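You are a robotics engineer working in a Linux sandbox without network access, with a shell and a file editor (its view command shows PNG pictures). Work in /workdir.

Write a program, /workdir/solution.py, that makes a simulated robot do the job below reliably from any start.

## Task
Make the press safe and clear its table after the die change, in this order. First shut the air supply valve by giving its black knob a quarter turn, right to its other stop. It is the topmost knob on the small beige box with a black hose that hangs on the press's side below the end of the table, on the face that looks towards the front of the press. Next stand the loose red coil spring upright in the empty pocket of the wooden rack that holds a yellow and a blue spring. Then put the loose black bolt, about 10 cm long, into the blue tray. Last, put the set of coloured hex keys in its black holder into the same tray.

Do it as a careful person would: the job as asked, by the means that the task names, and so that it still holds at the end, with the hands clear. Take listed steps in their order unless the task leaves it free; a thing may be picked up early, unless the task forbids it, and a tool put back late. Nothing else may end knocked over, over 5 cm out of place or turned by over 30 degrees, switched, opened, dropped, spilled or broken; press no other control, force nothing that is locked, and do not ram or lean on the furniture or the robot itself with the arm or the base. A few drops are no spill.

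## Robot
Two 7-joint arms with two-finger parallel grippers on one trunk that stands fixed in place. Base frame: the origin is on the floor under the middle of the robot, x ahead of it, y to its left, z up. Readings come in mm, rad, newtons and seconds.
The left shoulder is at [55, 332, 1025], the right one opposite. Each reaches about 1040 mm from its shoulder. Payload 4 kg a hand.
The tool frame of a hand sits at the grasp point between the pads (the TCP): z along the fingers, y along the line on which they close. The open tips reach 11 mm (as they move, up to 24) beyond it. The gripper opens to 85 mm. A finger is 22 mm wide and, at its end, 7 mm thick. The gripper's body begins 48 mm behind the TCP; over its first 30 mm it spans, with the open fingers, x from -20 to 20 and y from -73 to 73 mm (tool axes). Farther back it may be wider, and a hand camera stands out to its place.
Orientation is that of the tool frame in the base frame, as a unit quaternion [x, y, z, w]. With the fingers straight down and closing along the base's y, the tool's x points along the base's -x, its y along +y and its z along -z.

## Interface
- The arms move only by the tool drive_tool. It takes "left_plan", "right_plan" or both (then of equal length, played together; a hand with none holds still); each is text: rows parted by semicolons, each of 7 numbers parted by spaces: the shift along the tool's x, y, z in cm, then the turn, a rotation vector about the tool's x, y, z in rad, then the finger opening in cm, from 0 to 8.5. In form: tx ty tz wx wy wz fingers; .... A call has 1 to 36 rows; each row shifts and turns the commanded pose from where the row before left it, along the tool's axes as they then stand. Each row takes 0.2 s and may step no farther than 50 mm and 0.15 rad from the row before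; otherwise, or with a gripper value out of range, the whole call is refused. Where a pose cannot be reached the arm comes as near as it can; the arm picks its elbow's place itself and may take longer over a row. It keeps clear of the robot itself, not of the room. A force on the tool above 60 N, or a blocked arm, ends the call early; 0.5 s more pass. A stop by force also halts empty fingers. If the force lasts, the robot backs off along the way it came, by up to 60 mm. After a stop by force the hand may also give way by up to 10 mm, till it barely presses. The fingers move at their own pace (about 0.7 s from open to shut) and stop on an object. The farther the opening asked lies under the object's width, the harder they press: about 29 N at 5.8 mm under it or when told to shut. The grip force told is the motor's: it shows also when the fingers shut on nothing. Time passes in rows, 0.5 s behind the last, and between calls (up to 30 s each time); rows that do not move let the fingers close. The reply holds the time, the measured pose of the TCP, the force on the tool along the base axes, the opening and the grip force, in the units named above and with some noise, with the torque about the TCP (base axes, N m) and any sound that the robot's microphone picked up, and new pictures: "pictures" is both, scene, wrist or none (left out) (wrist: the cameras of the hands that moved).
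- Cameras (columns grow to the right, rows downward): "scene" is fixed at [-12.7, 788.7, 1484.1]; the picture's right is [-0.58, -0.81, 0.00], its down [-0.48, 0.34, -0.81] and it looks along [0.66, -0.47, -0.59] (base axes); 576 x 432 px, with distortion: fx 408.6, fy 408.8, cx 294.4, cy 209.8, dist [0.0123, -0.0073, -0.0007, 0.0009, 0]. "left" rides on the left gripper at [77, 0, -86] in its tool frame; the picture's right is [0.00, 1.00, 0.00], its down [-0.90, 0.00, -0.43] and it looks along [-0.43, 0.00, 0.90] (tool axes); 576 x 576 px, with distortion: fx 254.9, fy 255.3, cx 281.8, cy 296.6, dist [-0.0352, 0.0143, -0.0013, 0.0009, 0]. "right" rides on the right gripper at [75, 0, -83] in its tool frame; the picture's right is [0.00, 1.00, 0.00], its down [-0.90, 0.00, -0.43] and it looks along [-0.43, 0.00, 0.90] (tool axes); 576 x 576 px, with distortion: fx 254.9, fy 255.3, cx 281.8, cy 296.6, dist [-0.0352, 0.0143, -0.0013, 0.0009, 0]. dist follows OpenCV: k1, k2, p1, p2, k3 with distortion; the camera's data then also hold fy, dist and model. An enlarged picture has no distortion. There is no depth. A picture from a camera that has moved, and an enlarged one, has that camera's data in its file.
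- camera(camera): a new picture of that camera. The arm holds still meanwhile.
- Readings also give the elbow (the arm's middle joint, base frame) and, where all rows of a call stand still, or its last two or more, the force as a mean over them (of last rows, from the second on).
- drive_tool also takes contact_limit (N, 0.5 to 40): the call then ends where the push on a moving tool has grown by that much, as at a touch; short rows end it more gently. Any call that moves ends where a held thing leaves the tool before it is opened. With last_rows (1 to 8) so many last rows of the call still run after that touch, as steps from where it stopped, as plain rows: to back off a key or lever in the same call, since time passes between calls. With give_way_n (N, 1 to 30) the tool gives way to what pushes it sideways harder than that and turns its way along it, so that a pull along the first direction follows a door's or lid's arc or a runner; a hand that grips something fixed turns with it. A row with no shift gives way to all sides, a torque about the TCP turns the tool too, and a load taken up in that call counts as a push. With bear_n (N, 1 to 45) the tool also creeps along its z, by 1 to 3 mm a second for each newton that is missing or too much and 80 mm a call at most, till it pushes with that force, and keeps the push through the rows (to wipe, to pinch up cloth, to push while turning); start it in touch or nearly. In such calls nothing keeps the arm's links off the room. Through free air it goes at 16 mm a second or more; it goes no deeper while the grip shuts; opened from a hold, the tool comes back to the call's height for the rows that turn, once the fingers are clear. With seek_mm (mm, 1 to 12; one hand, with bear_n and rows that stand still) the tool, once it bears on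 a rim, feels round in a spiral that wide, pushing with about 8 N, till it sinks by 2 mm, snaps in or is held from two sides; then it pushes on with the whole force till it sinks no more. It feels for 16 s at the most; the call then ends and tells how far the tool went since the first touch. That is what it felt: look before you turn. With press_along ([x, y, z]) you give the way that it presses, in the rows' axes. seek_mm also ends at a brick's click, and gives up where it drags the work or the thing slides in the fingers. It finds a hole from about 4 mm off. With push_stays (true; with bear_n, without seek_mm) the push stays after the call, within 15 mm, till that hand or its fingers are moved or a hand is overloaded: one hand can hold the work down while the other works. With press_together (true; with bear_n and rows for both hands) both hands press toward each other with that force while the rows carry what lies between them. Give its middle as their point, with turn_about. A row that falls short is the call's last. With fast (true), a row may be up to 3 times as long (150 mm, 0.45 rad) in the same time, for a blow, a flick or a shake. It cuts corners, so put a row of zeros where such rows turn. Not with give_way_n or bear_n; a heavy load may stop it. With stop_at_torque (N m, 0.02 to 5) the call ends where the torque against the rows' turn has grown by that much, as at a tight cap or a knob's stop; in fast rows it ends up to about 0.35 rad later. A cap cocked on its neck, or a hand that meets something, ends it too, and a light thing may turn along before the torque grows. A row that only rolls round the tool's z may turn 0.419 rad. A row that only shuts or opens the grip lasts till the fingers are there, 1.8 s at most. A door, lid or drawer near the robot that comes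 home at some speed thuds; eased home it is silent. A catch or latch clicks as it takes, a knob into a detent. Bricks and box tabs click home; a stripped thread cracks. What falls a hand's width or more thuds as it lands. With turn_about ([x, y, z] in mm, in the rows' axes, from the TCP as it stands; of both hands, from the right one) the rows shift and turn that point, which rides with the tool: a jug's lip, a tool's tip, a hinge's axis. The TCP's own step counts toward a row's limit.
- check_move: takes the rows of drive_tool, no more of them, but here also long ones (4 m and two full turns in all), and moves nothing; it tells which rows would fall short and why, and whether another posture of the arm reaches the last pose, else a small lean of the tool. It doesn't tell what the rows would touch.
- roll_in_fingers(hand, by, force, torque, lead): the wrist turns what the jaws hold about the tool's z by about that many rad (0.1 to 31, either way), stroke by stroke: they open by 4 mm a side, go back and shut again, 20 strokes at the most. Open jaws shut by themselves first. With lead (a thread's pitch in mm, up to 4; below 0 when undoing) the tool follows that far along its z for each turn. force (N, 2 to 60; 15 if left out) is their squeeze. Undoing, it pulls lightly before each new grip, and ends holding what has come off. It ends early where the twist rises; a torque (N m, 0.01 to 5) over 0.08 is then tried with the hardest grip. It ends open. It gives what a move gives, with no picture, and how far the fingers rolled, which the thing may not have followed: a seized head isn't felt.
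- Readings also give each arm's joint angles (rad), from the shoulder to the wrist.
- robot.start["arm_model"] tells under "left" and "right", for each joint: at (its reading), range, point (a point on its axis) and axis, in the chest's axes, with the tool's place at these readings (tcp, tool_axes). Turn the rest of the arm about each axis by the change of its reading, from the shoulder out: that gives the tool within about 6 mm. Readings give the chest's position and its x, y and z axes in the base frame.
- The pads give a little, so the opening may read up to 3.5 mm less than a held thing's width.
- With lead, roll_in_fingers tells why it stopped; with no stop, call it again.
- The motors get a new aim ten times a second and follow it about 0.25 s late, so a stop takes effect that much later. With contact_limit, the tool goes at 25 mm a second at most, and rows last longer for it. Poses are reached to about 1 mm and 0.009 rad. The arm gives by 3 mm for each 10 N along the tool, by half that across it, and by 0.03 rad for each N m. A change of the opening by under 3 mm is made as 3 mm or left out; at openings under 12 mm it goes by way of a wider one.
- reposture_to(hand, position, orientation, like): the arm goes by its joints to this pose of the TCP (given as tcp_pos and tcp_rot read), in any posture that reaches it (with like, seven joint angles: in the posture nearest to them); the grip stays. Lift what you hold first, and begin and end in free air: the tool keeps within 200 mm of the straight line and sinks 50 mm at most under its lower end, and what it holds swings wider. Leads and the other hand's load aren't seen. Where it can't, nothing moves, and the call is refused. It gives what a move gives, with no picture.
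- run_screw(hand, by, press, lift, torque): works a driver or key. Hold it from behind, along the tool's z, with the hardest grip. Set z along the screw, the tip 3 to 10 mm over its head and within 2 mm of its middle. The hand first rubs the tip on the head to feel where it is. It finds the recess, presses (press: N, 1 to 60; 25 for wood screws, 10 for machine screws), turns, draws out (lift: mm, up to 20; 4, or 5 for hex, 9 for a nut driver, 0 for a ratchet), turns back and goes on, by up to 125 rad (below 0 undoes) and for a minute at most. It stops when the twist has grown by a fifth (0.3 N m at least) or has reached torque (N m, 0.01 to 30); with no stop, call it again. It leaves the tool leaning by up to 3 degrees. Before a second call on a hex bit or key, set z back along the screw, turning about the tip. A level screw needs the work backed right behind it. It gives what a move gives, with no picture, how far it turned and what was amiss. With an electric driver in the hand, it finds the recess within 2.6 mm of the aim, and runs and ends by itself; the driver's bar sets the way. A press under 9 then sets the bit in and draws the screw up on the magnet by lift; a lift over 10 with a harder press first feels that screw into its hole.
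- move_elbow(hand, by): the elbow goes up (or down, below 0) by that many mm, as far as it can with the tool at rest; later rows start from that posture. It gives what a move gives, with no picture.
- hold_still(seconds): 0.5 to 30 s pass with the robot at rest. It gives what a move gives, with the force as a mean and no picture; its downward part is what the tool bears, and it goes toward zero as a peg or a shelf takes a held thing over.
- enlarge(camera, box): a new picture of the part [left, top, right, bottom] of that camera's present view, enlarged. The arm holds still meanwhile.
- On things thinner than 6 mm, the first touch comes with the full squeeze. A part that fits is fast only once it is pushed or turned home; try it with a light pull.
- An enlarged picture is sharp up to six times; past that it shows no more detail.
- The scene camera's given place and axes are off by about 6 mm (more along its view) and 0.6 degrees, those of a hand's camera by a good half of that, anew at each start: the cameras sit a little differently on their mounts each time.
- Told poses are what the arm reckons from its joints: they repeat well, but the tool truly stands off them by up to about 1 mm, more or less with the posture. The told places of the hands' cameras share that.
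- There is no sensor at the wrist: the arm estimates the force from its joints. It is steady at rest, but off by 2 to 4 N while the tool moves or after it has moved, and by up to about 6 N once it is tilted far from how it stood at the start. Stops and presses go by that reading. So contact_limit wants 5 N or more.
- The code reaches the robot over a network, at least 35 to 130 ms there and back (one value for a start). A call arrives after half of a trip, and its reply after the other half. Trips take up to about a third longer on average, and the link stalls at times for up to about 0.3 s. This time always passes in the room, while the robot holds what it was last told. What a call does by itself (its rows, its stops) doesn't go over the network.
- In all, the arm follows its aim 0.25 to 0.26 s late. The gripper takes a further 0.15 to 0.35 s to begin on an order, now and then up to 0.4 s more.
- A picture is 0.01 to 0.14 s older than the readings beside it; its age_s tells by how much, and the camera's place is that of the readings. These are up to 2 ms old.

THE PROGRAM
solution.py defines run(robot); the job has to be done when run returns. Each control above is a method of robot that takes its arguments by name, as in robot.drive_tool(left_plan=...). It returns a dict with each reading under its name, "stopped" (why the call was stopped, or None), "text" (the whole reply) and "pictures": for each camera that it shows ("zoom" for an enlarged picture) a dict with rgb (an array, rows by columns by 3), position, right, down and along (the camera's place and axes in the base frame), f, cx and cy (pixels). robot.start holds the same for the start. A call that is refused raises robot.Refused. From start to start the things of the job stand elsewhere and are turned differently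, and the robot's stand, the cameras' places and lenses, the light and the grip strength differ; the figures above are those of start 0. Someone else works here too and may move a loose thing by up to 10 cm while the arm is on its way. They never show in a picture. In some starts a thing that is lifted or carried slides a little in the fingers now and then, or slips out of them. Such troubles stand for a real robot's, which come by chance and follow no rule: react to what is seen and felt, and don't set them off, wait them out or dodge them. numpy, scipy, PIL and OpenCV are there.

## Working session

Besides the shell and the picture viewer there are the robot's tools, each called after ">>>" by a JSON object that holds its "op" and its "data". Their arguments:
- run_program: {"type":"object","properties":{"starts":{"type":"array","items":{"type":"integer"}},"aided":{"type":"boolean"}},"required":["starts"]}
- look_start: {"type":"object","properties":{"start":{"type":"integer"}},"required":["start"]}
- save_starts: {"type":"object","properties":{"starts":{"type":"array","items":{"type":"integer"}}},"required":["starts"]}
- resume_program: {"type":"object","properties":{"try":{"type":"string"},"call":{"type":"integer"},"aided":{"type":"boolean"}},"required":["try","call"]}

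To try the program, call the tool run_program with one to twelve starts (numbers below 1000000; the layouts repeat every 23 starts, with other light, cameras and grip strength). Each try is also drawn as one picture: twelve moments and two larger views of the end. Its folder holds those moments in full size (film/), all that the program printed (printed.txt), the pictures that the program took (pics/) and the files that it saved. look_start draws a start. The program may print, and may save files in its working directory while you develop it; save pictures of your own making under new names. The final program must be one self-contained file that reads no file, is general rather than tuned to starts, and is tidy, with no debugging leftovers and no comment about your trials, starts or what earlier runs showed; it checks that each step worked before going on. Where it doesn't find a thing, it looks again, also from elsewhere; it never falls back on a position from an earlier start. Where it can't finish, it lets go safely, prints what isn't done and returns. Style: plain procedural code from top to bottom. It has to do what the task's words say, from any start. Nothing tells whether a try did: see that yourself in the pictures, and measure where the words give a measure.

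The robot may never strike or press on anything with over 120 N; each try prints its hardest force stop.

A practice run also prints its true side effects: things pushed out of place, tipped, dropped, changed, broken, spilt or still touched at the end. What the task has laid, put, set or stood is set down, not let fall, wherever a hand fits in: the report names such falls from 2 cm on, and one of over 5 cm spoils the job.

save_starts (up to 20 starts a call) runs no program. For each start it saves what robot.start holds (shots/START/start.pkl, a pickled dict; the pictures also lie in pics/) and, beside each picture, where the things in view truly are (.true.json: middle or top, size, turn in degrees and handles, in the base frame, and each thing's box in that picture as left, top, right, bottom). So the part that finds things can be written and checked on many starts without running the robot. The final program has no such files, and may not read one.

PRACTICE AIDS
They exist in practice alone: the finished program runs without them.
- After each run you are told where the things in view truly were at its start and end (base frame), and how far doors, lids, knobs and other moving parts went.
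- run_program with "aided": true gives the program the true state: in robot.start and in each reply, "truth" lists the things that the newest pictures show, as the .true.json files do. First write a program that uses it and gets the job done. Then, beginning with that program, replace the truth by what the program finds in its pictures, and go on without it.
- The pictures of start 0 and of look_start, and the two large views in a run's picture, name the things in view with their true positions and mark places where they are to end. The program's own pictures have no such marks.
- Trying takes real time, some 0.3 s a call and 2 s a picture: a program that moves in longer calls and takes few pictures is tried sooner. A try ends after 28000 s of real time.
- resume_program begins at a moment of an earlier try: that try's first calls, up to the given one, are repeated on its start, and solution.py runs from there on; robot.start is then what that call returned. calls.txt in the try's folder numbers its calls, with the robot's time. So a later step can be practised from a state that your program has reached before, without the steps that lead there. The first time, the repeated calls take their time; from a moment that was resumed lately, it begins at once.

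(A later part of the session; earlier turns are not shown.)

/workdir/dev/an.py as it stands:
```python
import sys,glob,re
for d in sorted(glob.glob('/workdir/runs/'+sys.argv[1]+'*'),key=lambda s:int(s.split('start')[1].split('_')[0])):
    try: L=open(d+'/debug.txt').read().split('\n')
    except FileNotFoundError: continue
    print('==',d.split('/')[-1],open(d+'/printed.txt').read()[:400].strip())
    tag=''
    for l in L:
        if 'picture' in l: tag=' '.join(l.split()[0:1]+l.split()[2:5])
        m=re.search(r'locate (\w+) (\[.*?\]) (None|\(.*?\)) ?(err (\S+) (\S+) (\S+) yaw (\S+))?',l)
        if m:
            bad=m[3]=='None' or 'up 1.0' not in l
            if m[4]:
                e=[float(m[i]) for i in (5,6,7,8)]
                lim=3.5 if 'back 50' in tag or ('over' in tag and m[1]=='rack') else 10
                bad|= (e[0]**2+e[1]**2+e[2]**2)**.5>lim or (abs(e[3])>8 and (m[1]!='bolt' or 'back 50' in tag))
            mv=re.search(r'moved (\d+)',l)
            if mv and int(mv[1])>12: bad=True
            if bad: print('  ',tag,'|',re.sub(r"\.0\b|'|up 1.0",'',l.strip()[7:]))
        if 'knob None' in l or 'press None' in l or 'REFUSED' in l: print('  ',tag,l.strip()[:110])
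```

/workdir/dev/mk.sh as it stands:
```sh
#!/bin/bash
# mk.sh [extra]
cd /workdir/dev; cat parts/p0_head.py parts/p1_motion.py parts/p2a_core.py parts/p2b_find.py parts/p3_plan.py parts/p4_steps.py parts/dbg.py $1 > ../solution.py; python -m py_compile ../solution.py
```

```bash
cd /workdir/dev; python an.py 029 2>&1 | head -80
```

```text
== 029_start230 move-spring/l/c2/t35 move-bolt/l/c5/t30 move-keys/l/c8/t65 move-keys/l/c5/t15
== 029_start460 move-spring/l/c2/t30 move-bolt/l/c5/t30 SLIP move-bolt/l/c5/t30 move-keys/l/c7/t40 move-keys/l/c5/t15
== 029_start461 move-spring/r/c2/t50 move-bolt/l/c5/t45 drag-keys/r/c4/t48 move-keys/l/c7/t65 move-tray/r/c3/t60 move-keys/r/c6/t40 move-tray/r/c3/t60
   [113] keys left keys | keys [0.09, 0.69] ([862, -170, 914], -76, ) err -2.9 1.2 0 yaw 0 tilt 13 moved 38 4.2s
== 029_start462 move-spring/r/c2/t30 move-bolt/l/c5/t45 drag-keys/r/c8/t56 move-keys/r/c6/t65 move-tray/r/c3/t55 move-keys/r/c5/t35 move-tray/r/c3/t55
== 029_start463 move-spring/r/c2/t30 move-bolt/r/c5/t50 move-keys/r/c4/t45 move-tray/l/c3/t45 move-keys/r/c5/t35 move-tray/l/c3/t40
   [95] keys back 50 | keys [0.06, 0.65] ([840, -229, 914], 146, ) err -1.9 -0.2 0 yaw 0.8 moved 58 5.0s
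== 029_start464 move-spring/r/c2/t30 move-bolt/r/c5/t45 move-tray/r/c3/t50 move-keys/r/c7/t30 move-tray/r/c3/t50
   [87] bolt left bolt | bolt [0.36, 0.4, 0.27, 0.31, 0.32] ([816, -110, 917], -170, up 0.4) err -98.6 -60.1 -37 yaw -21.6 BAD moved 153 3.4s
   [89] stock | bolt [0.14, 0.3, 0.25, 0.22, 0.51] ([869, -4, 954], -173, ) err 2.3 2.1 0 yaw -24.7 BAD moved 156 3.7s
== 029_start465 move-spring/l/c2/t30 move-bolt/l/c5/t30 drag-keys/l/c5/t44 move-tray/l/c3/t25 move-keys/l/c8/t40 move-tray/l/c3/t25
   [85] stock | bolt [0.37, 0.44] ([759, 633, 954], 11, ) err 13.6 3.3 0 yaw -40.1 BAD moved 28 1.6s
   [101] stock | bolt [0.43, 0.45] ([762, 633, 954], 10, ) err 15.9 1.6 0 yaw -41.4 BAD moved 3 1.4s
   [119] stock | bolt [0.44, 0.49] ([723, 590, 954], 19, ) err 15.7 1.5 0 yaw -32.1 BAD moved 7 1.8s
   [126] keys back 50 | keys [0.55] ([832, 370, 914], 121, ) err 6.9 0 0 yaw 1.7 moved 2 0.3s
   [142] stock | bolt [0.46, 0.51] ([720, 589, 954], 20, ) err 13.1 3.5 0 yaw -30.9 BAD moved 8 1.3s
== 029_start466 move-spring/r/c2/t40 move-bolt/r/c6/t55 drag-keys/r/c5/t56 move-keys/r/c6/t50 move-tray/r/c4/t55 move-keys/r/c7/t35 move-keys/r/c7/t35 move-keys/r/c7/t35 move-keys/r/c7/t35 move-tray/r/c4/t60
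   [171] keys back 50 | keys [0.43, 0.65] ([725, -267, 914], -179, ) err -7.6 1.8 0 yaw -0.3 moved 44 6.7s
   [175] keys back 130 | keys [0.53] ([712, -265, 914], -179, ) err -9 1.9 0 yaw 0 moved 13 0.5s
== 029_start467 move-spring/l/c2/t30 move-bolt/l/c5/t35 move-keys/l/c5/t25 move-keys/l/c6/t35 move-keys/l/c6/t30
   [19] stock | keys [0.4] None   5.1s
   [44] stock | keys [0.41] None   4.7s
   [91] keys back 50 | keys [0.15, 0.46] ([792, 342, 914], 66, ) err -5.3 0.6 0 yaw -0.2 moved 64 4.4s
   [95] keys back 130 | keys [0.36, 0.44] ([805, 364, 914], 66, ) err 0.6 0.6 0 yaw -0.5 moved 25 6.9s
== 029_start468 move-spring/r/c2/t30 SLIP move-spring/r/c2/t30 move-bolt/l/c6/t55 drag-keys/r/c6/t60 move-keys/r/c5/t50 move-tray/r/c4/t60 move-tray/r/c3/t35 move-keys/r/c5/t35 move-keys/r/c5/t35 move-keys/r/c6/t25 move-keys/r/c5/t35 SLIP move-keys/r/c5/t35 move-tray/r/c4/t60
   [173] tray back 50 | tray [0.46, 0.46] ([808, 46, 938], 103, ) err -2.4 8.6 0 yaw 0.4 moved 8 2.0s
   [190] keys back 50 | keys [0.11, 0.52] ([775, -232, 914], -164, ) err 12 -10.7 0 yaw 1.2 BAD moved 36 6.1s
   [194] keys back 130 | keys [0.05, 0.41] None   8.3s
   [198] stock | keys [0.09, 0.41] None   8.0s
   [200] stock | keys [0.09, 0.48] ([815, -264, 914], -161, ) err 3.3 -0.3 0 yaw 1.3 moved 54 7.1s
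== 029_start469 move-spring/r/c2/t30 move-bolt/r/c5/t40 move-tray/l/c4/t50 move-keys/r/c5/t30 move-tray/l/c4/t50
== 029_start470 move-spring/l/c2/t30 move-bolt/l/c5/t30 move-keys/l/c5/t25
```

```bash
cd /workdir; ls runs | tail -30; d=$(ls -d runs/029_start466*); ls $d; cat $d/debug.txt | cut -c1-220 | tail -90; cat $d/printed.txt | tail
```

```text
027_start110
027_start111
027_start112
027_start113
027_start114
027_start37
028_start230
028_start231
028_start232
028_start233
028_start234
028_start235
028_start236
028_start237
028_start238
028_start239
028_start240
028_start241
029_start230
029_start460
029_start461
029_start462
029_start463
029_start464
029_start465
029_start466
029_start467
029_start468
029_start469
029_start470
calls.txt
debug.txt
film
film.png
log.pkl
pics
printed.txt
solution.py
     locate spring [0.53] ([768.0, -409.0, 956.0], 4, 'up 1.0') err 2.3 0.8 -0.5 yaw 0.0 moved 1 0.4s
     locate keys [0.51, 0.51] ([768.0, -271.0, 914.0], -178, 'up 1.0') err -0.5 2.5 0.0 yaw 1.1 moved 2 9.0s
     locate bolt [0.66] ([745.0, -76.0, 954.0], -2, 'up 1.0') err -0.0 0.9 -0.0 yaw -1.9 moved 1 0.4s
PLAN move-keys/r/c7/t35 from [ 766.9  -270.95  900.  ] to [827.9  -42.79 904.  ]
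  [146] 341.9 drive r [ 685.  -217.5 1179.4] w64.0 g0.1 F[-0.7, 2.1, -1.8]  
  [148] 345.4 drive r [ 737.  -270.5 1053.5] w64.0 g0.1 F[-2.0, 2.9, -1.3]  
  [149] picture keys back 130 keys [ 767. -269.  914.] -179
     locate keys [0.61] ([768.0, -271.0, 914.0], -179, 'up 1.0') err -1.2 2.2 0.0 yaw 0.3 moved 1 0.5s
  [150] 347.4 drive r [ 763.1 -272.4  977.4] w64.0 g0.1 F[-0.9, 1.2, -0.1]  
  [151] picture keys back 50 keys [ 767. -269.  914.] -179
     locate keys [0.67] ([770.0, -271.0, 914.0], -179, 'up 1.0') err -2.7 2.1 0.0 yaw 0.4 moved 1 0.4s
  [152] 350.5 drive r [ 779.8 -270.6  928.9] w64.0 g0.1 F[-1.7, 2.9, -0.8]  
  [153] 351.9 drive r [ 779.3 -270.6  929.2] w35.9 g21.3 F[-1.8, 2.1, 0.5]  
  [154] 353.4 drive r [ 778.6 -270.1 1023.6] w35.9 g21.8 F[-0.7, 2.4, -4.2]  
  [155] 356.1 drive r [ 834.1  -35.1 1023.2] w35.9 g21.3 F[-0.4, 1.1, -2.0]  
  [156] picture keys over keys [ 826.  -42. 1008.] -131
     locate tray [0.35, 0.33] ([804.0, -73.0, 938.0], 121, 'up 1.0') err 4.9 -5.2 0.0 yaw 2.3 moved 11 2.2s
  [157] 360.8 drive r [ 779.5 -271.2 1023.9] w35.9 g21.9 F[-0.8, 2.7, -2.6]  
  [158] 364.8 drive r [ 779.4 -269.8  938.6] w35.9 g22.3 F[-1.0, 1.1, -3.0]  
  [159] 367.2 drive r [ 780.  -271.3  929.3] w35.9 g22.7 F[-1.3, 1.0, -1.6] stopped in row 9 (right hand): the force on the tool changed by as much as was asked; the  
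  [160] 368.4 drive r [ 779.9 -271.3  929.3] w52.4 g0.1 F[-0.9, 1.1, -1.4]  
  [161] 369.7 drive r [ 752.4 -271.6 1014.6] w52.4 g0.0 F[-1.3, 1.0, -1.0]  
  [162] 371.1 drive r [ 752.5 -271.4 1015. ] w85.1 g0.0 F[-1.8, 1.2, -1.3]  
  [163] picture keys left keys [ 768. -270.  914.] -179
     locate keys [0.64] ([769.0, -272.0, 914.0], -179, 'up 1.0') err -1.1 1.7 0.0 yaw 0.5 moved 1 0.4s
  [165] picture stock
     locate rack [0.53] ([824.0, -411.0, 922.0], 0, 'up 1.0') err 0.9 -1.1 0.0 yaw 0.2 moved 4 0.7s
     locate tray [0.6] ([809.0, -70.0, 938.0], 120, 'up 1.0') err 4.9 0.4 0.0 yaw 0.9 moved 4 0.4s
     locate spring [0.53] ([768.0, -409.0, 956.0], 4, 'up 1.0') err 2.2 0.8 -0.5 yaw 0.0 moved 1 0.4s
     locate keys [0.52] ([769.0, -272.0, 914.0], -178, 'up 1.0') err -1.2 1.9 0.0 yaw 0.8 moved 0 0.3s
     locate bolt [0.71] ([745.0, -76.0, 954.0], -2, 'up 1.0') err -0.1 0.6 -0.0 yaw -1.5 moved 2 0.5s
PLAN move-keys/r/c7/t35 from [ 769.09 -271.72  900.  ] to [827.9  -42.79 904.  ]
  [166] 380.7 drive r [ 685.1 -218.3 1179. ] w64.4 g0.0 F[-0.8, 1.0, -1.3]  
  [168] 384.2 drive r [ 739.6 -272.6 1053.8] w64.4 g0.0 F[-0.9, 1.9, -2.4]  
  [169] picture keys back 130 keys [ 768. -270.  914.] -179
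     locate keys [0.6] ([768.0, -272.0, 914.0], -178, 'up 1.0') err -0.0 2.1 0.0 yaw 0.7 moved 1 0.4s
  [170] 386.1 drive r [ 761.6 -272.9  977.4] w64.4 g0.0 F[-0.2, 1.4, -0.6]  
  [171] picture keys back 50 keys [ 717. -265.  914.] -179
     locate keys [0.43, 0.65] ([725.0, -267.0, 914.0], -179, 'up 1.0') err -7.6 1.8 0.0 yaw -0.3 moved 44 6.7s
  [172] 394.3 drive r [ 739.2 -271.6 1052.4] w64.4 g0.1 F[-1.0, 1.7, -2.0]  
PLAN move-keys/r/c7/t35 from [ 724.63 -266.65  900.  ] to [827.9  -42.79 904.  ]
  [174] 400.0 drive r [ 694.9 -266.7 1053.2] w64.4 g0.1 F[-0.9, 1.3, -0.7]  
  [175] picture keys back 130 keys [ 703. -263.  914.] -179
     locate keys [0.53] ([712.0, -265.0, 914.0], -179, 'up 1.0') err -9.0 1.9 0.0 yaw 0.0 moved 13 0.5s
  [176] 401.4 drive r [ 694.9 -266.7 1053.5] w64.4 g0.1 F[-0.9, 1.7, -0.6]  
PLAN move-keys/r/c7/t35 from [ 712.03 -264.72  900.  ] to [827.9  -42.79 904.  ]
  [178] 406.0 drive r [ 682.8 -265.3 1054.1] w64.4 g0.1 F[-0.3, 1.9, -1.5]  
  [179] picture keys back 130 keys [ 703. -263.  914.] -179
     locate keys [0.62] ([705.0, -265.0, 914.0], -178, 'up 1.0') err -2.0 2.0 0.0 yaw 0.7 moved 7 0.4s
  [180] 408.1 drive r [ 699.3 -264.3  977.1] w64.4 g0.1 F[-1.0, 1.5, -1.8]  
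  [181] picture keys back 50 keys [ 703. -263.  914.] -179
     locate keys [0.68] ([706.0, -265.0, 914.0], -179, 'up 1.0') err -2.5 1.7 0.0 yaw 0.3 moved 1 0.3s
  [182] 411.0 drive r [ 715.2 -264.9  929.4] w64.4 g0.1 F[-1.3, 2.1, -0.7]  
  [183] 412.9 drive r [ 714.5 -265.1  929.6] w35.9 g21.8 F[-1.8, 1.1, -1.4]  
  [184] 414.7 drive r [ 714.9 -264.9 1033.5] w35.9 g21.8 F[-1.1, 1.4, -3.3]  
  [185] 417.3 drive r [ 834.1  -35.1 1033.6] w35.9 g21.9 F[-0.1, 1.6, -2.0]  
  [186] picture keys over keys [ 826.  -42. 1018.] -131
     locate tray [0.39, 0.39] ([809.0, -70.0, 938.0], 121, 'up 1.0') err 4.7 0.9 0.0 yaw 1.9 moved 6 1.7s
  [187] 420.1 drive r [ 834.5  -37.1 1034.8] w35.9 g21.9 F[0.0, 2.6, -3.5]  
  [188] 424.4 drive r [834.3 -36.5 942.6] w35.9 g21.7 F[-0.2, 1.5, -1.7]  
  [189] 426.8 drive r [834.8 -36.9 933.5] w35.9 g21.7 F[-0.7, 1.2, -0.6] stopped in row 9 (right hand): the force on the tool changed by as much as was asked; the  
  [190] 428.0 drive r [834.8 -36.9 933.4] w52.4 g0.0 F[-0.8, 1.2, -0.8]  
  [191] 429.7 drive r [ 817.2  -57.5 1019.9] w52.4 g0.0 F[1.2, 1.0, 0.0]  
  [192] 431.1 drive r [ 817.3  -57.4 1019.4] w85.1 g0.0 F[1.2, 0.9, 0.6]  
  [193] picture keys left keys [827. -44. 918.] -130
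     locate keys [0.79] ([828.0, -45.0, 918.0], -130, 'up 1.0') err -0.0 1.5 -0.0 yaw 0.3 moved 1 0.4s
  [195] picture stock
     locate rack [0.52] ([823.0, -411.0, 922.0], 0, 'up 1.0') err -0.1 -1.2 0.0 yaw 0.5 moved 4 0.6s
     locate tray [0.6] ([809.0, -70.0, 938.0], 120, 'up 1.0') err 5.4 0.8 0.0 yaw 0.8 moved 3 0.4s
     locate spring [0.52] ([768.0, -409.0, 956.0], 4, 'up 1.0') err 2.0 0.4 -0.5 yaw 0.0 moved 1 0.3s
     locate keys [0.65] ([826.0, -49.0, 918.0], -129, 'up 1.0') err 4.2 2.7 -0.0 yaw 1.0 moved 5 0.3s
     locate bolt [0.68] ([745.0, -76.0, 954.0], -2, 'up 1.0') err 0.2 1.0 -0.0 yaw -2.1 moved 4 0.4s
PLAN move-tray/r/c4/t60 from [809.08 -69.67 900.  ] to [1007.49  -16.09  900.  ]
  [196] 439.0 drive r [ 684.7 -218.1 1179.6] w30.8 g0.1 F[-0.3, 1.6, -2.6]  
  [199] 446.3 drive r [ 752.8 -194.  1087.8] w30.8 g0.0 F[-1.9, 2.0, 0.2]  
  [200] picture tray back 130 tray [806. -66. 938.] -61
     locate tray [0.53] ([807.0, -70.0, 938.0], 120, 'up 1.0') err 3.7 -0.6 0.0 yaw 1.2 moved 3 0.4s
  [201] 448.2 drive r [ 785.1 -172.8 1018.9] w30.8 g0.1 F[-1.6, 1.1, -0.5]  
  [202] picture tray back 50 tray [806. -66. 938.] -61
     locate tray [0.48, 0.48] ([808.0, -69.0, 938.0], 120, 'up 1.0') err 3.3 0.2 0.0 yaw 0.9 moved 2 2.2s
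  [203] 453.1 drive r [ 806.  -160.3  975.7] w30.8 g0.1 F[-2.0, 1.2, 0.9]  
  [204] 454.4 drive r [ 805.9 -159.5  975.7] w3.2 g17.7 F[-3.1, 2.2, -0.2]  
  [205] 455.8 drive r [ 803.5 -161.7  977.9] w3.2 g17.5 F[0.3, 2.7, -2.6]  
  [206] 464.4 drive r [ 996.6 -105.7  975.8] w3.2 g17.4 F[-3.3, 1.0, -3.9]  
  [207] 465.7 drive r [1000.4 -104.7  976.3] w3.2 g17.7 F[-2.2, 1.3, -3.8]  
  [208] 467.0 drive r [1000.6 -104.3  981.3] w18.8 g0.1 F[-2.3, 2.5, 0.6]  
  [209] 468.5 drive r [ 960.3 -124.6 1058.9] w18.8 g0.1 F[-1.0, 1.8, -0.7]  
  [210] 470.3 drive r [ 960.3 -124.7 1059. ] w85.1 g0.1 F[-0.8, 2.2, -0.5]  
  [211] picture tray left tray [1004.  -13.  938.] -62
     locate tray [0.58] ([1006.0, -15.0, 938.0], 119, 'up 1.0') err 2.4 0.5 0.0 yaw 1.3 moved 5 0.5s
move-spring/r/c2/t40 move-bolt/r/c6/t55 drag-keys/r/c5/t56 move-keys/r/c6/t50 move-tray/r/c4/t55 move-keys/r/c7/t35 move-keys/r/c7/t35 move-keys/r/c7/t35 move-keys/r/c7/t35 move-tray/r/c4/t60 
```

```bash
cd /workdir/dev; cat parts/p4_steps.py
```

```text
# ---------------------------------------------------------------- looking round

def overlook(spot, length):
    """A view of a spot on the table from as steeply above as a hand can get, or None."""
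    hands = sorted(HANDS, key=lambda hand: np.linalg.norm(spot - shoulder(hand)))
    for tilt, hand in product(np.radians(np.arange(20, 61, 5)), hands):
        x, y, _ = spot - shoulder(hand)
        pose = make_pose(spot, pointing(np.arctan2(y, x), tilt)) @ shift(-77, 0, 86 - length)
        if stretch(hand, pose) < 700 and balls_gap(pose, hand_balls(85), room_solids())[0] > 50:
            joints = best_posture(hand, [pose, pose], room_solids())
            if joints is not None:
                bring(hand, joints, 85)
                return look(hand)
    return None


def apart(name, a, b):
    """How far the points of a thing lie apart in two poses, at most."""
    points = thing_balls(name)[:, :3] if name != "rack" else [(-POCKET_PITCH, 0, 0), (POCKET_PITCH, 0, 0)]
    return np.linalg.norm(apply(a, points) - apply(b, points), axis=1).max()


def renew(name, pose):
    """Keep a new pose for a thing; what lies in the tray goes along with the tray."""
    things = state.things
    for rider in riders(things) if name == "tray" else ():
        things[rider] = pose @ np.linalg.inv(things[name]) @ things[rider]
    things[name] = pose
    if name in state.fallen:
        state.fallen[name] = middle(name, pose)
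        if pose[2, 2] > 0.99:
            del state.fallen[name]


def take_stock(needed):
    """Look over the table for the loose things, and from other places for the needed ones that did not show."""
    things, missing = state.things, ["rack", "tray", "spring", "keys", "bolt"]
    spots = [(apply(state.press, (x, y, TABLE_Z)), length) for x, y, length in VANTAGES]
    spots[1:1] = [(place, 260) for name, place in state.fallen.items() if name in needed]
    for spot, length in spots:
        view = overlook(spot, length)
        for name in list(missing) if view else ():
            seen = locate(name, view, things.get(name))
            if name in riders(things) and (seen is None or not in_tray(name, {**things, name: seen})):
                seen = things[name]
            if seen is not None:
                missing.remove(name)
                if name not in things or apart(name, seen, things[name]) > MOVED:
                    renew(name, seen)
        if not set(missing) & set(needed):
            return
    raise Trouble("could not find the " + " and the ".join(name for name in missing if name in needed))


def survey():
    """Calibrate the hands' cameras and find the press, looking farther to the sides if need be."""
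    for hand in HANDS:
        park(hand)
        set_fingers(hand, 85)
    views = calibrate("left") + calibrate("right")
    state.press = find_press(views)
    if state.press is None:
        state.press = find_press([glance(view, (0.2, pan, 0)) for view, pan in zip(views, (0.3, -0.3, 0.3, -0.3))])
    if state.press is None:
        raise Trouble("could not find the press's table")


# ---------------------------------------------------------------- handling

def close_in(plan):
    """Bring the hand near to a thing, looking at it on the way. False if it is not where the plan has it."""
    name, hand, things = plan.name, plan.hand, state.things
    planned = things[name]
    bring(hand, plan.joints, plan.open)
    for back in (HOVER, NEAR):
        drive(hand, [backed(things[name] @ plan.before, back)], step=25)
        seen = locate(name, look(hand), things[name])
        if seen is None:
            state.tried.append(planned @ plan.before)
        else:
            renew(name, seen)
        if seen is None or apart(name, seen, planned) > MOVED:
            drive(hand, [backed(planned @ plan.before, HOVER)], step=25)
            return False
    return True


def holds(plan):
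    """Whether the thing is between the fingers; where these do not press, they are shut again first."""
    if state.reading[plan.hand + "_gripper_force"] < 8:
        set_fingers(plan.hand, 0)
    return abs(opening(plan.hand) - plan.shut) < min(12, plan.shut - 1)


def grasp(plan):
    """Go the last bit and shut the fingers. False if something was in the way or they hold nothing."""
    if drive(plan.hand, [state.things[plan.name] @ plan.before], step=10, contact_limit=10):
        return False
    set_fingers(plan.hand, 0)
    return holds(plan)


def lower(hand, place):
    """Let the tool down on a place until it meets something. Gives how far above the place it stopped."""
    if not drive(hand, [shift(z=10) @ place], step=10, contact_limit=8):
        drive(hand, [shift(z=-10) @ place], step=2, contact_limit=6)
    return tool_pose(hand)[2, 3] - place[2, 3]


def set_down(plan, anchor):
    """Lower the held thing on its goal, which goes with the anchor. False, with the hand up, where it won't go."""
    name, hand, things, goal = plan.name, plan.hand, state.things, plan.goal
    if anchor:
        view = behind(look(hand), thing_solids(name, tool_pose(hand) @ np.linalg.inv(plan.after)))
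        seen = locate(anchor, view, things[anchor])
        if seen is None or apart(anchor, seen, things[anchor]) > MOVED:
            return False
        goal = seen @ np.linalg.inv(things[anchor]) @ goal
        renew(anchor, seen)
    for x, y in NUDGES if anchor == "rack" else NUDGES[:1]:
        place = make_pose(state.press[:3, :3] @ (x, y, 0)) @ goal @ plan.after
        drive(hand, [at_height(place, tool_pose(hand)[2, 3])], step=10)
        if lower(hand, place) < (20 if anchor == "rack" else 30) or not holds(plan):
            things[name] = goal
            return True
        drive(hand, [shift(z=8) @ tool_pose(hand)])
    state.tried.append(goal @ plan.after)
    drive(hand, [at_height(tool_pose(hand), plan.height)], step=20)
    return False


def carry(plan):
    """Lift the held thing, take it over to its goal and set it down; failing that, set it down where it was."""
    hand, pick, origin = plan.hand, tool_pose(plan.hand), state.things[plan.name]
    after = {**state.things, plan.name: plan.goal}
    anchor = "rack" if plan.name == "spring" and in_pocket(after) else "tray" if plan.name in riders(after) else None
    stop = (drive(hand, [at_height(pick, plan.height)], step=20)
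            or drive(hand, [at_height(plan.goal @ plan.after, plan.height)], step=30))
    if holds(plan) and (stop or not set_down(plan, anchor)) and holds(plan):
        drive(hand, [at_height(pick, plan.height)], step=30)
        if holds(plan):
            lower(hand, pick)
    if not holds(plan):
        state.things[plan.name] = make_pose((tool_pose(hand) - pick)[:3, 3] * (1, 1, 0)) @ origin


def slide(plan):
    """Draw the held tray over the table, tipped back a little so that its front does not catch in the slots."""
    hand = plan.hand
    start = tool_pose(hand) @ np.linalg.inv(plan.after)
    ahead = unit((plan.goal - start)[:3, 3] * (1, 1, 0))
    tip = twist(0.04 * np.cross(ahead, (0, 0, 1)))
    rears = [make_pose(pose[:3, 3] - ahead * (np.abs(ahead @ pose[:3, :2]) @ (TRAY_SIZE[:2] / 2 - 12)))
             for pose in (start, plan.goal)]
    tipped = [rear @ tip @ np.linalg.inv(rear) @ pose @ plan.after for rear, pose in zip(rears, (start, plan.goal))]
    drive(hand, tipped[:1], swing=0.02)
    drive(hand, tipped[1:], step=8, contact_limit=9)
    back = tool_pose(hand) @ np.linalg.inv(plan.after)
    renew("tray", make_pose((*back[:2, 3], TABLE_Z), turn("z", heading(back))))
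    drive(hand, [state.things["tray"] @ plan.after], swing=0.02)


def drag(plan):
    """Put the fingertips on top of a thing and draw it along."""
    hand, start = plan.hand, state.things[plan.name] @ plan.before
    state.tried.append(start)
    set_fingers(hand, plan.shut)
    if not drive(hand, [shift(z=14) @ start], step=10, contact_limit=10) and abs(lower(hand, start)) < 8:
        goal = at_height(plan.goal @ plan.before, tool_pose(hand)[2, 3])
        drive(hand, [goal], step=4, swing=0.04, bear_n=10, press_along=(-start[2, :3]).tolist())
        state.things[plan.name] = plan.goal


def perform(plan):
    """Carry out a plan, leave the hand clear and see where the thing has got to."""
    name, hand, things = plan.name, plan.hand, state.things
    if name == "tray" and state.tray_home is None:
        state.tray_home = things[name]
    if plan.after is None:
        drag(plan)
    elif grasp(plan):
        (slide if name == "tray" else carry)(plan)
    else:
        state.tried.append(things[name] @ plan.before)
    if plan.after is not None and state.width[hand] == 0 and opening(hand) > 1:
        set_fingers(hand, opening(hand) + RELEASE)
    drive(hand, [backed(tool_pose(hand), 90)], step=25)
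    set_fingers(hand, 85)
    if name != "tray":
        state.fallen[name] = middle(name, things[name])
    seen = locate(name, look(hand), things[name])
    if seen is not None:
        renew(name, seen)
    elif name != "tray":
        del things[name]


def work(needed, done, choose):
    """Make the chosen moves, looking over the table between them, until the step is seen to be done."""
    take_stock(needed)
    state.tried = []
    for attempt in range(ATTEMPTS):
        if done(state.things):
            return
        state.tolerated = EASY + attempt / 2
        plan = choose(state.things)
        if not plan:
            raise Trouble("no hand can reach it")
        before = state.things[plan.name]
        if close_in(plan):
            perform(plan)
        elif state.things[plan.name] is not before:
            continue
        if not (all(name in state.things for name in needed) and done(state.things)):
            take_stock(needed)
    if not done(state.things):
        raise Trouble("too many attempts failed")


# ---------------------------------------------------------------- the job

def turn_knob(hand, grip):
    """Roll the gripped knob until its stop is felt."""
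    for _ in range(4):
        rolled = -heading(np.linalg.inv(grip) @ tool_pose(hand))
        stop = drive(hand, [grip @ spin("z", -min(max(rolled + 0.2, 1.75), 2.0))], swing=0.05, stop_at_torque=0.5)
        rolled = -heading(np.linalg.inv(grip) @ tool_pose(hand))
        if stop and rolled > KNOB_OPEN - KNOB_SHUT:
            return


def shut_valve():
    """Turn the knob to its other stop, and see from its pointer that it stands there."""
    survey()
    take_stock(())
    knob = state.press @ shift(z=KNOB_Z)
    hand, lean, joints = plan_valve(knob)
    bring(hand, joints, 35)
    start, turned = tool_pose(hand), False
    for back in (HOVER, NEAR, 80, NEAR, 100, NEAR, 70, NEAR):
        drive(hand, [knob_grip(knob, KNOB_OPEN, lean) @ shift(z=-back)], 35, step=25)
        seen = find_knob(look(hand), knob)
        if seen is None:
            continue
        knob, angle = seen
        if turned and abs(angle - KNOB_SHUT) < np.radians(5):
            drive(hand, [start], step=25)
            return
        grip = knob_grip(knob, angle, lean)
        if back == NEAR and not drive(hand, [grip @ shift(z=-25), grip], step=10, contact_limit=10):
            if set_fingers(hand, 11) > 12:
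                turn_knob(hand, knob_grip(knob, KNOB_OPEN, lean))
                turned = True
            set_fingers(hand, 35)
        if back == NEAR:
            drive(hand, [tool_pose(hand) @ shift(z=-NEAR)], step=25)
    drive(hand, [start], step=25)
    raise Trouble("the knob was not seen at its other stop")


def rack_spring():
    work(("rack", "spring"), in_pocket, plan_spring)


def put_in_tray(name):
    work(("tray", name), partial(in_tray, name), partial(plan_into_tray, name))


def tray_is_back(things):
    return apart("tray", things["tray"], state.tray_home) < 30


def put_tray_back():
    if state.tray_home is not None:
        work(("tray",), tray_is_back, plan_tray_back)


def let_go():
    """Set down what a hand may still hold, where it is, and open the fingers."""
    for hand in HANDS:
        if state.width[hand] == 0 and opening(hand) > 1:
            drive(hand, [at_height(tool_pose(hand), TABLE_Z + 15)], step=10, contact_limit=8)
        if state.width[hand] < opening(hand) - 1:
            set_fingers(hand, opening(hand) + RELEASE)
            drive(hand, [tool_pose(hand) @ shift(z=-90)], step=25)


def clear_hands():
    for hand in HANDS:
        park(hand)


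def try_step(what, step):
    """Do a step. Where it cannot be done, say so, let go and give False."""
    try:
        step()
    except (Trouble, state.robot.Refused) as trouble:
        print(f"Not done: {what} ({trouble}).")
        let_go()
        return False
    return True


def run(robot):
    begin(robot)
    going = True
    for what, step in (("shutting the air valve", shut_valve),
                       ("standing the red spring in the rack", rack_spring),
                       ("putting the bolt into the tray", partial(put_in_tray, "bolt")),
                       ("putting the hex keys into the tray", partial(put_in_tray, "keys"))):
        if going:
            going = try_step(what, step)
        else:
            print(f"Not done: {what} (it has to wait for the step before).")
    try_step("sliding the tray back to its place", put_tray_back)
    try_step("taking the hands away", clear_hands)
```

>>> {"op": "run_program", "data": {"starts": [242,243,244,245,246,247,248,249,250,251,252,253], "aided": false}}

```text
start 242: the program ran to its end; ended at 262 s after 106 calls; force stops 0; side effects: none; picture: runs/030_start242/film.png
truly, at the start (base frame, mm): air supply valve middle [504.0, 311.0, 533.0], turned to 45.0 degrees (shut -45.0, open 45.0); die spring middle [754.0, 231.0, 945.0], turned -135.0 degrees; free spring pocket top [831.0, 180.0, 911.0], turned 135.0 degrees; short slot bolt middle [574.0, 364.0, 950.0], turned -124.0 degrees; parts tray middle [765.0, 673.0, 937.0], turned -14.0 degrees; hex key set middle [815.0, 324.0, 914.0], turned -173.0 degrees
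truly, at the end (base frame, mm): air supply valve middle [504.0, 311.0, 533.0], turned to -45.0 degrees (shut -45.0, open 45.0); die spring middle [831.0, 179.0, 957.0], turned -111.0 degrees; free spring pocket top [831.0, 180.0, 911.0], turned 135.0 degrees; short slot bolt middle [777.0, 610.0, 954.0], turned -103.0 degrees; parts tray middle [765.0, 673.0, 937.0], turned -14.0 degrees; hex key set middle [769.0, 690.0, 918.0], turned -164.0 degrees
truly, parts that move: air supply valve turns from -45 (shut) to 45 (open) degrees: 45 at the start, -45 to 45 on the way, -45 at the end

start 243: the program ran to its end; ended at 775 s after 270 calls; force stops 0; side effects: none; picture: runs/030_start243/film.png
truly, at the start (base frame, mm): air supply valve middle [626.0, -87.0, 533.0], turned to 45.0 degrees (shut -45.0, open 45.0); die spring middle [773.0, -325.0, 945.0], turned 114.0 degrees; free spring pocket top [765.0, -410.0, 911.0], turned 90.0 degrees; short slot bolt middle [739.0, -105.0, 950.0], turned 110.0 degrees; parts tray middle [1019.0, -10.0, 937.0], turned 74.0 degrees; hex key set middle [985.0, -260.0, 914.0], turned -165.0 degrees
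truly, at the end (base frame, mm): air supply valve middle [626.0, -87.0, 533.0], turned to -45.0 degrees (shut -45.0, open 45.0); die spring middle [765.0, -411.0, 957.0], turned 108.0 degrees; free spring pocket top [765.0, -410.0, 911.0], turned 90.0 degrees; short slot bolt middle [959.0, -15.0, 954.0], turned 99.0 degrees; parts tray middle [1010.0, -10.0, 937.0], turned 74.0 degrees; hex key set middle [1040.0, -8.0, 918.0], turned -147.0 degrees
truly, parts that move: air supply valve turns from -45 (shut) to 45 (open) degrees: 45 at the start, -45 to 45 on the way, -45 at the end

start 244: the program ran to its end; ended at 491 s after 183 calls; force stops 0; side effects: none; picture: runs/030_start244/film.png
truly, at the start (base frame, mm): air supply valve middle [626.0, -137.0, 533.0], turned to 45.0 degrees (shut -45.0, open 45.0); die spring middle [907.0, -317.0, 945.0], turned 18.0 degrees; free spring pocket top [764.0, -460.0, 911.0], turned 90.0 degrees; short slot bolt middle [769.0, -21.0, 950.0], turned -78.0 degrees; parts tray middle [999.0, -48.0, 937.0], turned 9.0 degrees; hex key set middle [1033.0, -410.0, 914.0], turned -157.0 degrees
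truly, at the end (base frame, mm): air supply valve middle [626.0, -137.0, 533.0], turned to -45.0 degrees (shut -45.0, open 45.0); die spring middle [767.0, -462.0, 957.0], turned 8.0 degrees; free spring pocket top [764.0, -460.0, 911.0], turned 90.0 degrees; short slot bolt middle [988.0, -112.0, 954.0], turned -85.0 degrees; parts tray middle [999.0, -48.0, 937.0], turned 10.0 degrees; hex key set middle [995.0, -19.0, 918.0], turned -160.0 degrees
truly, parts that move: air supply valve turns from -45 (shut) to 45 (open) degrees: 45 at the start, -45 to 45 on the way, -45 at the end

start 245: the program ran to its end; ended at 460 s after 187 calls; force stops 0; side effects: none; picture: runs/030_start245/film.png
truly, at the start (base frame, mm): air supply valve middle [626.0, -87.0, 533.0], turned to 45.0 degrees (shut -45.0, open 45.0); die spring middle [727.0, -317.0, 945.0], turned 88.0 degrees; free spring pocket top [765.0, -410.0, 911.0], turned 90.0 degrees; short slot bolt middle [801.0, -27.0, 950.0], turned 152.0 degrees; parts tray middle [939.0, -39.0, 937.0], turned 179.0 degrees; hex key set middle [821.0, -243.0, 914.0], turned -85.0 degrees
truly, at the end (base frame, mm): air supply valve middle [626.0, -87.0, 533.0], turned to -45.0 degrees (shut -45.0, open 45.0); die spring middle [764.0, -409.0, 957.0], turned 82.0 degrees; free spring pocket top [765.0, -410.0, 911.0], turned 90.0 degrees; short slot bolt middle [919.0, -99.0, 954.0], turned 175.0 degrees; parts tray middle [941.0, -38.0, 937.0], turned 179.0 degrees; hex key set middle [940.0, -8.0, 918.0], turned 0.0 degrees
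truly, parts that move: air supply valve turns from -45 (shut) to 45 (open) degrees: 45 at the start, -45 to 45 on the way, -45 at the end

start 246: the program ran to its end; ended at 428 s after 168 calls; force stops 0; side effects: none; picture: runs/030_start246/film.png
truly, at the start (base frame, mm): air supply valve middle [626.0, -137.0, 533.0], turned to 45.0 degrees (shut -45.0, open 45.0); die spring middle [726.0, -361.0, 945.0], turned 120.0 degrees; free spring pocket top [764.0, -460.0, 911.0], turned 90.0 degrees; short slot bolt middle [789.0, -148.0, 950.0], turned -38.0 degrees; parts tray middle [1004.0, -53.0, 937.0], turned -48.0 degrees; hex key set middle [1054.0, -427.0, 914.0], turned -36.0 degrees
truly, at the end (base frame, mm): air supply valve middle [626.0, -137.0, 533.0], turned to -45.0 degrees (shut -45.0, open 45.0); die spring middle [764.0, -458.0, 957.0], turned 102.0 degrees; free spring pocket top [764.0, -460.0, 911.0], turned 90.0 degrees; short slot bolt middle [945.0, -75.0, 954.0], turned -36.0 degrees; parts tray middle [1004.0, -52.0, 937.0], turned -47.0 degrees; hex key set middle [1034.0, -42.0, 918.0], turned 3.0 degrees
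truly, parts that move: air supply valve turns from -45 (shut) to 45 (open) degrees: 45 at the start, -45 to 45 on the way, -45 at the end

start 247: the program ran to its end; ended at 372 s after 153 calls; force stops 0; side effects: none; picture: runs/030_start247/film.png
truly, at the start (base frame, mm): air supply valve middle [626.0, -37.0, 533.0], turned to 45.0 degrees (shut -45.0, open 45.0); die spring middle [887.0, -279.0, 945.0], turned 133.0 degrees; free spring pocket top [765.0, -360.0, 911.0], turned 90.0 degrees; short slot bolt middle [705.0, 38.0, 950.0], turned 116.0 degrees; parts tray middle [910.0, 33.0, 937.0], turned -81.0 degrees; hex key set middle [743.0, -242.0, 914.0], turned -116.0 degrees
truly, at the end (base frame, mm): air supply valve middle [626.0, -37.0, 533.0], turned to -45.0 degrees (shut -45.0, open 45.0); die spring middle [765.0, -361.0, 957.0], turned 158.0 degrees; free spring pocket top [765.0, -360.0, 911.0], turned 90.0 degrees; short slot bolt middle [860.0, -3.0, 954.0], turned 94.0 degrees; parts tray middle [914.0, 31.0, 937.0], turned -81.0 degrees; hex key set middle [945.0, 49.0, 918.0], turned -131.0 degrees
truly, parts that move: air supply valve turns from -45 (shut) to 45 (open) degrees: 45 at the start, -45 to 45 on the way, -45 at the end

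start 248: the program ran to its end; ended at 276 s after 108 calls; force stops 0; side effects: none; picture: runs/030_start248/film.png
truly, at the start (base frame, mm): air supply valve middle [504.0, 311.0, 533.0], turned to 45.0 degrees (shut -45.0, open 45.0); die spring middle [691.0, 316.0, 945.0], turned -122.0 degrees; free spring pocket top [831.0, 180.0, 911.0], turned 135.0 degrees; short slot bolt middle [690.0, 529.0, 950.0], turned 75.0 degrees; parts tray middle [793.0, 699.0, 937.0], turned -7.0 degrees; hex key set middle [754.0, 388.0, 914.0], turned 88.0 degrees
truly, at the end (base frame, mm): air supply valve middle [504.0, 311.0, 533.0], turned to -45.0 degrees (shut -45.0, open 45.0); die spring middle [832.0, 181.0, 957.0], turned -99.0 degrees; free spring pocket top [831.0, 180.0, 911.0], turned 135.0 degrees; short slot bolt middle [778.0, 763.0, 954.0], turned 85.0 degrees; parts tray middle [793.0, 699.0, 937.0], turned -7.0 degrees; hex key set middle [793.0, 684.0, 918.0], turned 13.0 degrees
truly, parts that move: air supply valve turns from -45 (shut) to 45 (open) degrees: 45 at the start, -45 to 45 on the way, -45 at the end

start 249: the program ran to its end; ended at 249 s after 109 calls; force stops 0; side effects: none; picture: runs/030_start249/film.png
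truly, at the start (base frame, mm): air supply valve middle [504.0, 311.0, 533.0], turned to 45.0 degrees (shut -45.0, open 45.0); die spring middle [649.0, 290.0, 945.0], turned 128.0 degrees; free spring pocket top [831.0, 180.0, 911.0], turned 135.0 degrees; short slot bolt middle [695.0, 493.0, 950.0], turned 99.0 degrees; parts tray middle [770.0, 667.0, 937.0], turned 54.0 degrees; hex key set middle [914.0, 422.0, 914.0], turned 177.0 degrees
truly, at the end (base frame, mm): air supply valve middle [504.0, 311.0, 533.0], turned to -45.0 degrees (shut -45.0, open 45.0); die spring middle [831.0, 180.0, 957.0], turned 152.0 degrees; free spring pocket top [831.0, 180.0, 911.0], turned 135.0 degrees; short slot bolt middle [708.0, 684.0, 954.0], turned 144.0 degrees; parts tray middle [770.0, 667.0, 937.0], turned 54.0 degrees; hex key set middle [795.0, 648.0, 918.0], turned -126.0 degrees
truly, parts that move: air supply valve turns from -45 (shut) to 45 (open) degrees: 45 at the start, -45 to 45 on the way, -45 at the end; main switch turns from -45 (shut) to 45 (open) degrees: 45 at the start, 45 to 45 on the way, 45 at the end; motor stop button slides from 0 (shut) to 4 (open) mm: -0 at the start, -0 to -0 on the way, -0 at the end

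start 250: the program ran to its end; ended at 443 s after 172 calls; force stops 0; side effects: none; picture: runs/030_start250/film.png
truly, at the start (base frame, mm): air supply valve middle [576.0, -137.0, 533.0], turned to 45.0 degrees (shut -45.0, open 45.0); die spring middle [666.0, -344.0, 945.0], turned 65.0 degrees; free spring pocket top [714.0, -460.0, 911.0], turned 90.0 degrees; short slot bolt middle [721.0, -185.0, 950.0], turned 148.0 degrees; parts tray middle [1008.0, -53.0, 937.0], turned 98.0 degrees; hex key set middle [913.0, -278.0, 914.0], turned -52.0 degrees
truly, at the end (base frame, mm): air supply valve middle [576.0, -137.0, 533.0], turned to -45.0 degrees (shut -45.0, open 45.0); die spring middle [713.0, -461.0, 957.0], turned 58.0 degrees; free spring pocket top [714.0, -460.0, 911.0], turned 90.0 degrees; short slot bolt middle [958.0, -90.0, 954.0], turned 148.0 degrees; parts tray middle [1013.0, -56.0, 937.0], turned 98.0 degrees; hex key set middle [1046.0, -65.0, 918.0], turned -11.0 degrees
truly, parts that move: air supply valve turns from -45 (shut) to 45 (open) degrees: 45 at the start, -45 to 45 on the way, -45 at the end

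start 251: the program ran to its end; ended at 262 s after 106 calls; force stops 0; side effects: none; picture: runs/030_start251/film.png
truly, at the start (base frame, mm): air supply valve middle [469.0, 347.0, 533.0], turned to 45.0 degrees (shut -45.0, open 45.0); die spring middle [654.0, 333.0, 945.0], turned 135.0 degrees; free spring pocket top [795.0, 216.0, 911.0], turned 135.0 degrees; short slot bolt middle [595.0, 436.0, 950.0], turned -164.0 degrees; parts tray middle [715.0, 739.0, 937.0], turned 115.0 degrees; hex key set middle [745.0, 408.0, 914.0], turned 7.0 degrees
truly, at the end (base frame, mm): air supply valve middle [469.0, 347.0, 533.0], turned to -45.0 degrees (shut -45.0, open 45.0); die spring middle [795.0, 215.0, 957.0], turned 165.0 degrees; free spring pocket top [795.0, 216.0, 911.0], turned 135.0 degrees; short slot bolt middle [673.0, 691.0, 954.0], turned -153.0 degrees; parts tray middle [715.0, 739.0, 937.0], turned 115.0 degrees; hex key set middle [749.0, 741.0, 918.0], turned 6.0 degrees
truly, parts that move: air supply valve turns from -45 (shut) to 45 (open) degrees: 45 at the start, -45 to 45 on the way, -45 at the end

start 252: the program ran to its end; ended at 482 s after 186 calls; force stops 0; side effects: none; picture: runs/030_start252/film.png
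truly, at the start (base frame, mm): air supply valve middle [576.0, -136.0, 533.0], turned to 45.0 degrees (shut -45.0, open 45.0); die spring middle [855.0, -364.0, 945.0], turned 162.0 degrees; free spring pocket top [715.0, -460.0, 911.0], turned 90.0 degrees; short slot bolt middle [723.0, -102.0, 950.0], turned 170.0 degrees; parts tray middle [903.0, -43.0, 937.0], turned 11.0 degrees; hex key set middle [943.0, -428.0, 914.0], turned 49.0 degrees
truly, at the end (base frame, mm): air supply valve middle [576.0, -136.0, 533.0], turned to -45.0 degrees (shut -45.0, open 45.0); die spring middle [714.0, -458.0, 957.0], turned 168.0 degrees; free spring pocket top [715.0, -460.0, 911.0], turned 90.0 degrees; short slot bolt middle [869.0, 13.0, 954.0], turned -158.0 degrees; parts tray middle [905.0, -43.0, 937.0], turned 11.0 degrees; hex key set middle [911.0, -73.0, 918.0], turned 12.0 degrees
truly, parts that move: air supply valve turns from -45 (shut) to 45 (open) degrees: 45 at the start, -45 to 45 on the way, -45 at the end

start 253: the program ran to its end; ended at 308 s after 128 calls; force stops 0; side effects: none; picture: runs/030_start253/film.png
truly, at the start (base frame, mm): air supply valve middle [504.0, 311.0, 533.0], turned to 45.0 degrees (shut -45.0, open 45.0); die spring middle [848.0, 349.0, 945.0], turned -134.0 degrees; free spring pocket top [831.0, 180.0, 911.0], turned 135.0 degrees; short slot bolt middle [494.0, 515.0, 950.0], turned 121.0 degrees; parts tray middle [706.0, 621.0, 937.0], turned -116.0 degrees; hex key set middle [938.0, 486.0, 914.0], turned 27.0 degrees
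truly, at the end (base frame, mm): air supply valve middle [504.0, 311.0, 533.0], turned to -45.0 degrees (shut -45.0, open 45.0); die spring middle [831.0, 179.0, 957.0], turned -121.0 degrees; free spring pocket top [831.0, 180.0, 911.0], turned 135.0 degrees; short slot bolt middle [771.0, 616.0, 954.0], turned 154.0 degrees; parts tray middle [706.0, 621.0, 937.0], turned -116.0 degrees; hex key set middle [678.0, 634.0, 918.0], turned 24.0 degrees
truly, parts that move: air supply valve turns from -45 (shut) to 45 (open) degrees: 45 at the start, -45 to 45 on the way, -45 at the end; right run button slides from 0 (shut) to 6 (open) mm: -0 at the start, -0 to -0 on the way, -0 at the end
```

```bash
cd /workdir; for d in runs/030_*; do echo "== $d: $(cat $d/printed.txt | head -3)"; done; cut -c1-170 runs/030_start243/calls.txt | sed -n 1,12p; grep -c . runs/030_start243/calls.txt
```

```text
== runs/030_start242: 
== runs/030_start243: 
== runs/030_start244: 
== runs/030_start245: 
== runs/030_start246: 
== runs/030_start247: 
== runs/030_start248: 
== runs/030_start249: 
== runs/030_start250: 
== runs/030_start251: 
== runs/030_start252: 
== runs/030_start253: 
1 4.4 s reposture_to
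2 8.7 s reposture_to
3 9.5 s drive_tool
4 12.2 s reposture_to
5 14.9 s reposture_to
6 17.7 s reposture_to
7 20.4 s reposture_to
8 21.2 s drive_tool
9 21.3 s camera
10 24.9 s drive_tool
11 25.0 s camera
12 26.8 s drive_tool
270
```

View /workdir/runs/030_start243/film.png

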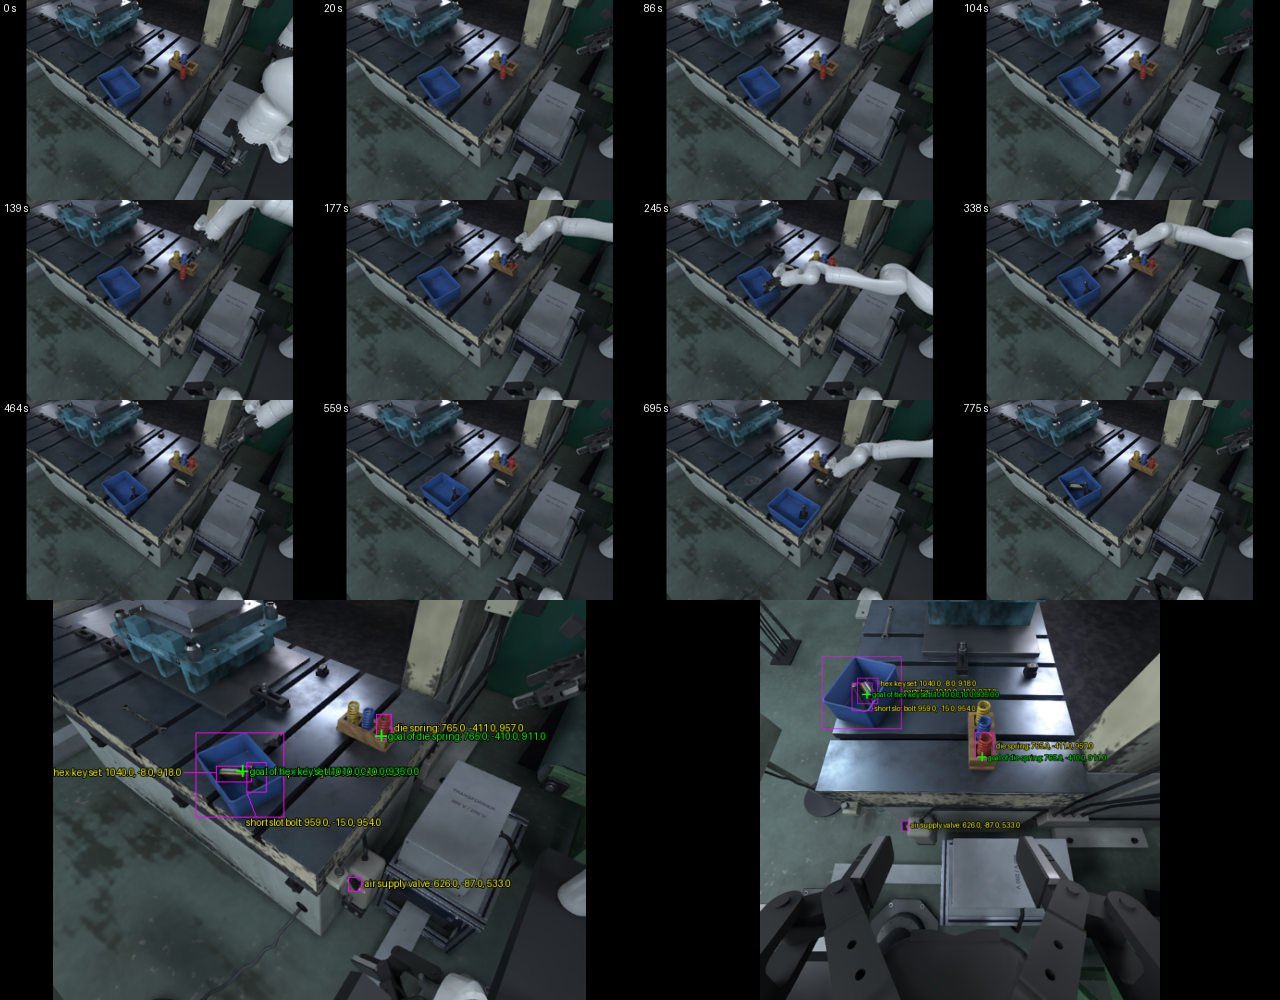

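```bash
cd /workdir/dev; grep -n "ATTEMPTS\|^MOVED\|^EASY" parts/*.py; ./mk.sh; wc -l ../solution.py
```

```text
parts/p0_head.py:78:MOVED, SCATTER = 10.0, 130.0
parts/p0_head.py:85:EASY, ATTEMPTS = 7.5, 16
parts/p4_steps.py:202:    for attempt in range(ATTEMPTS):
1665 ../solution.py
```

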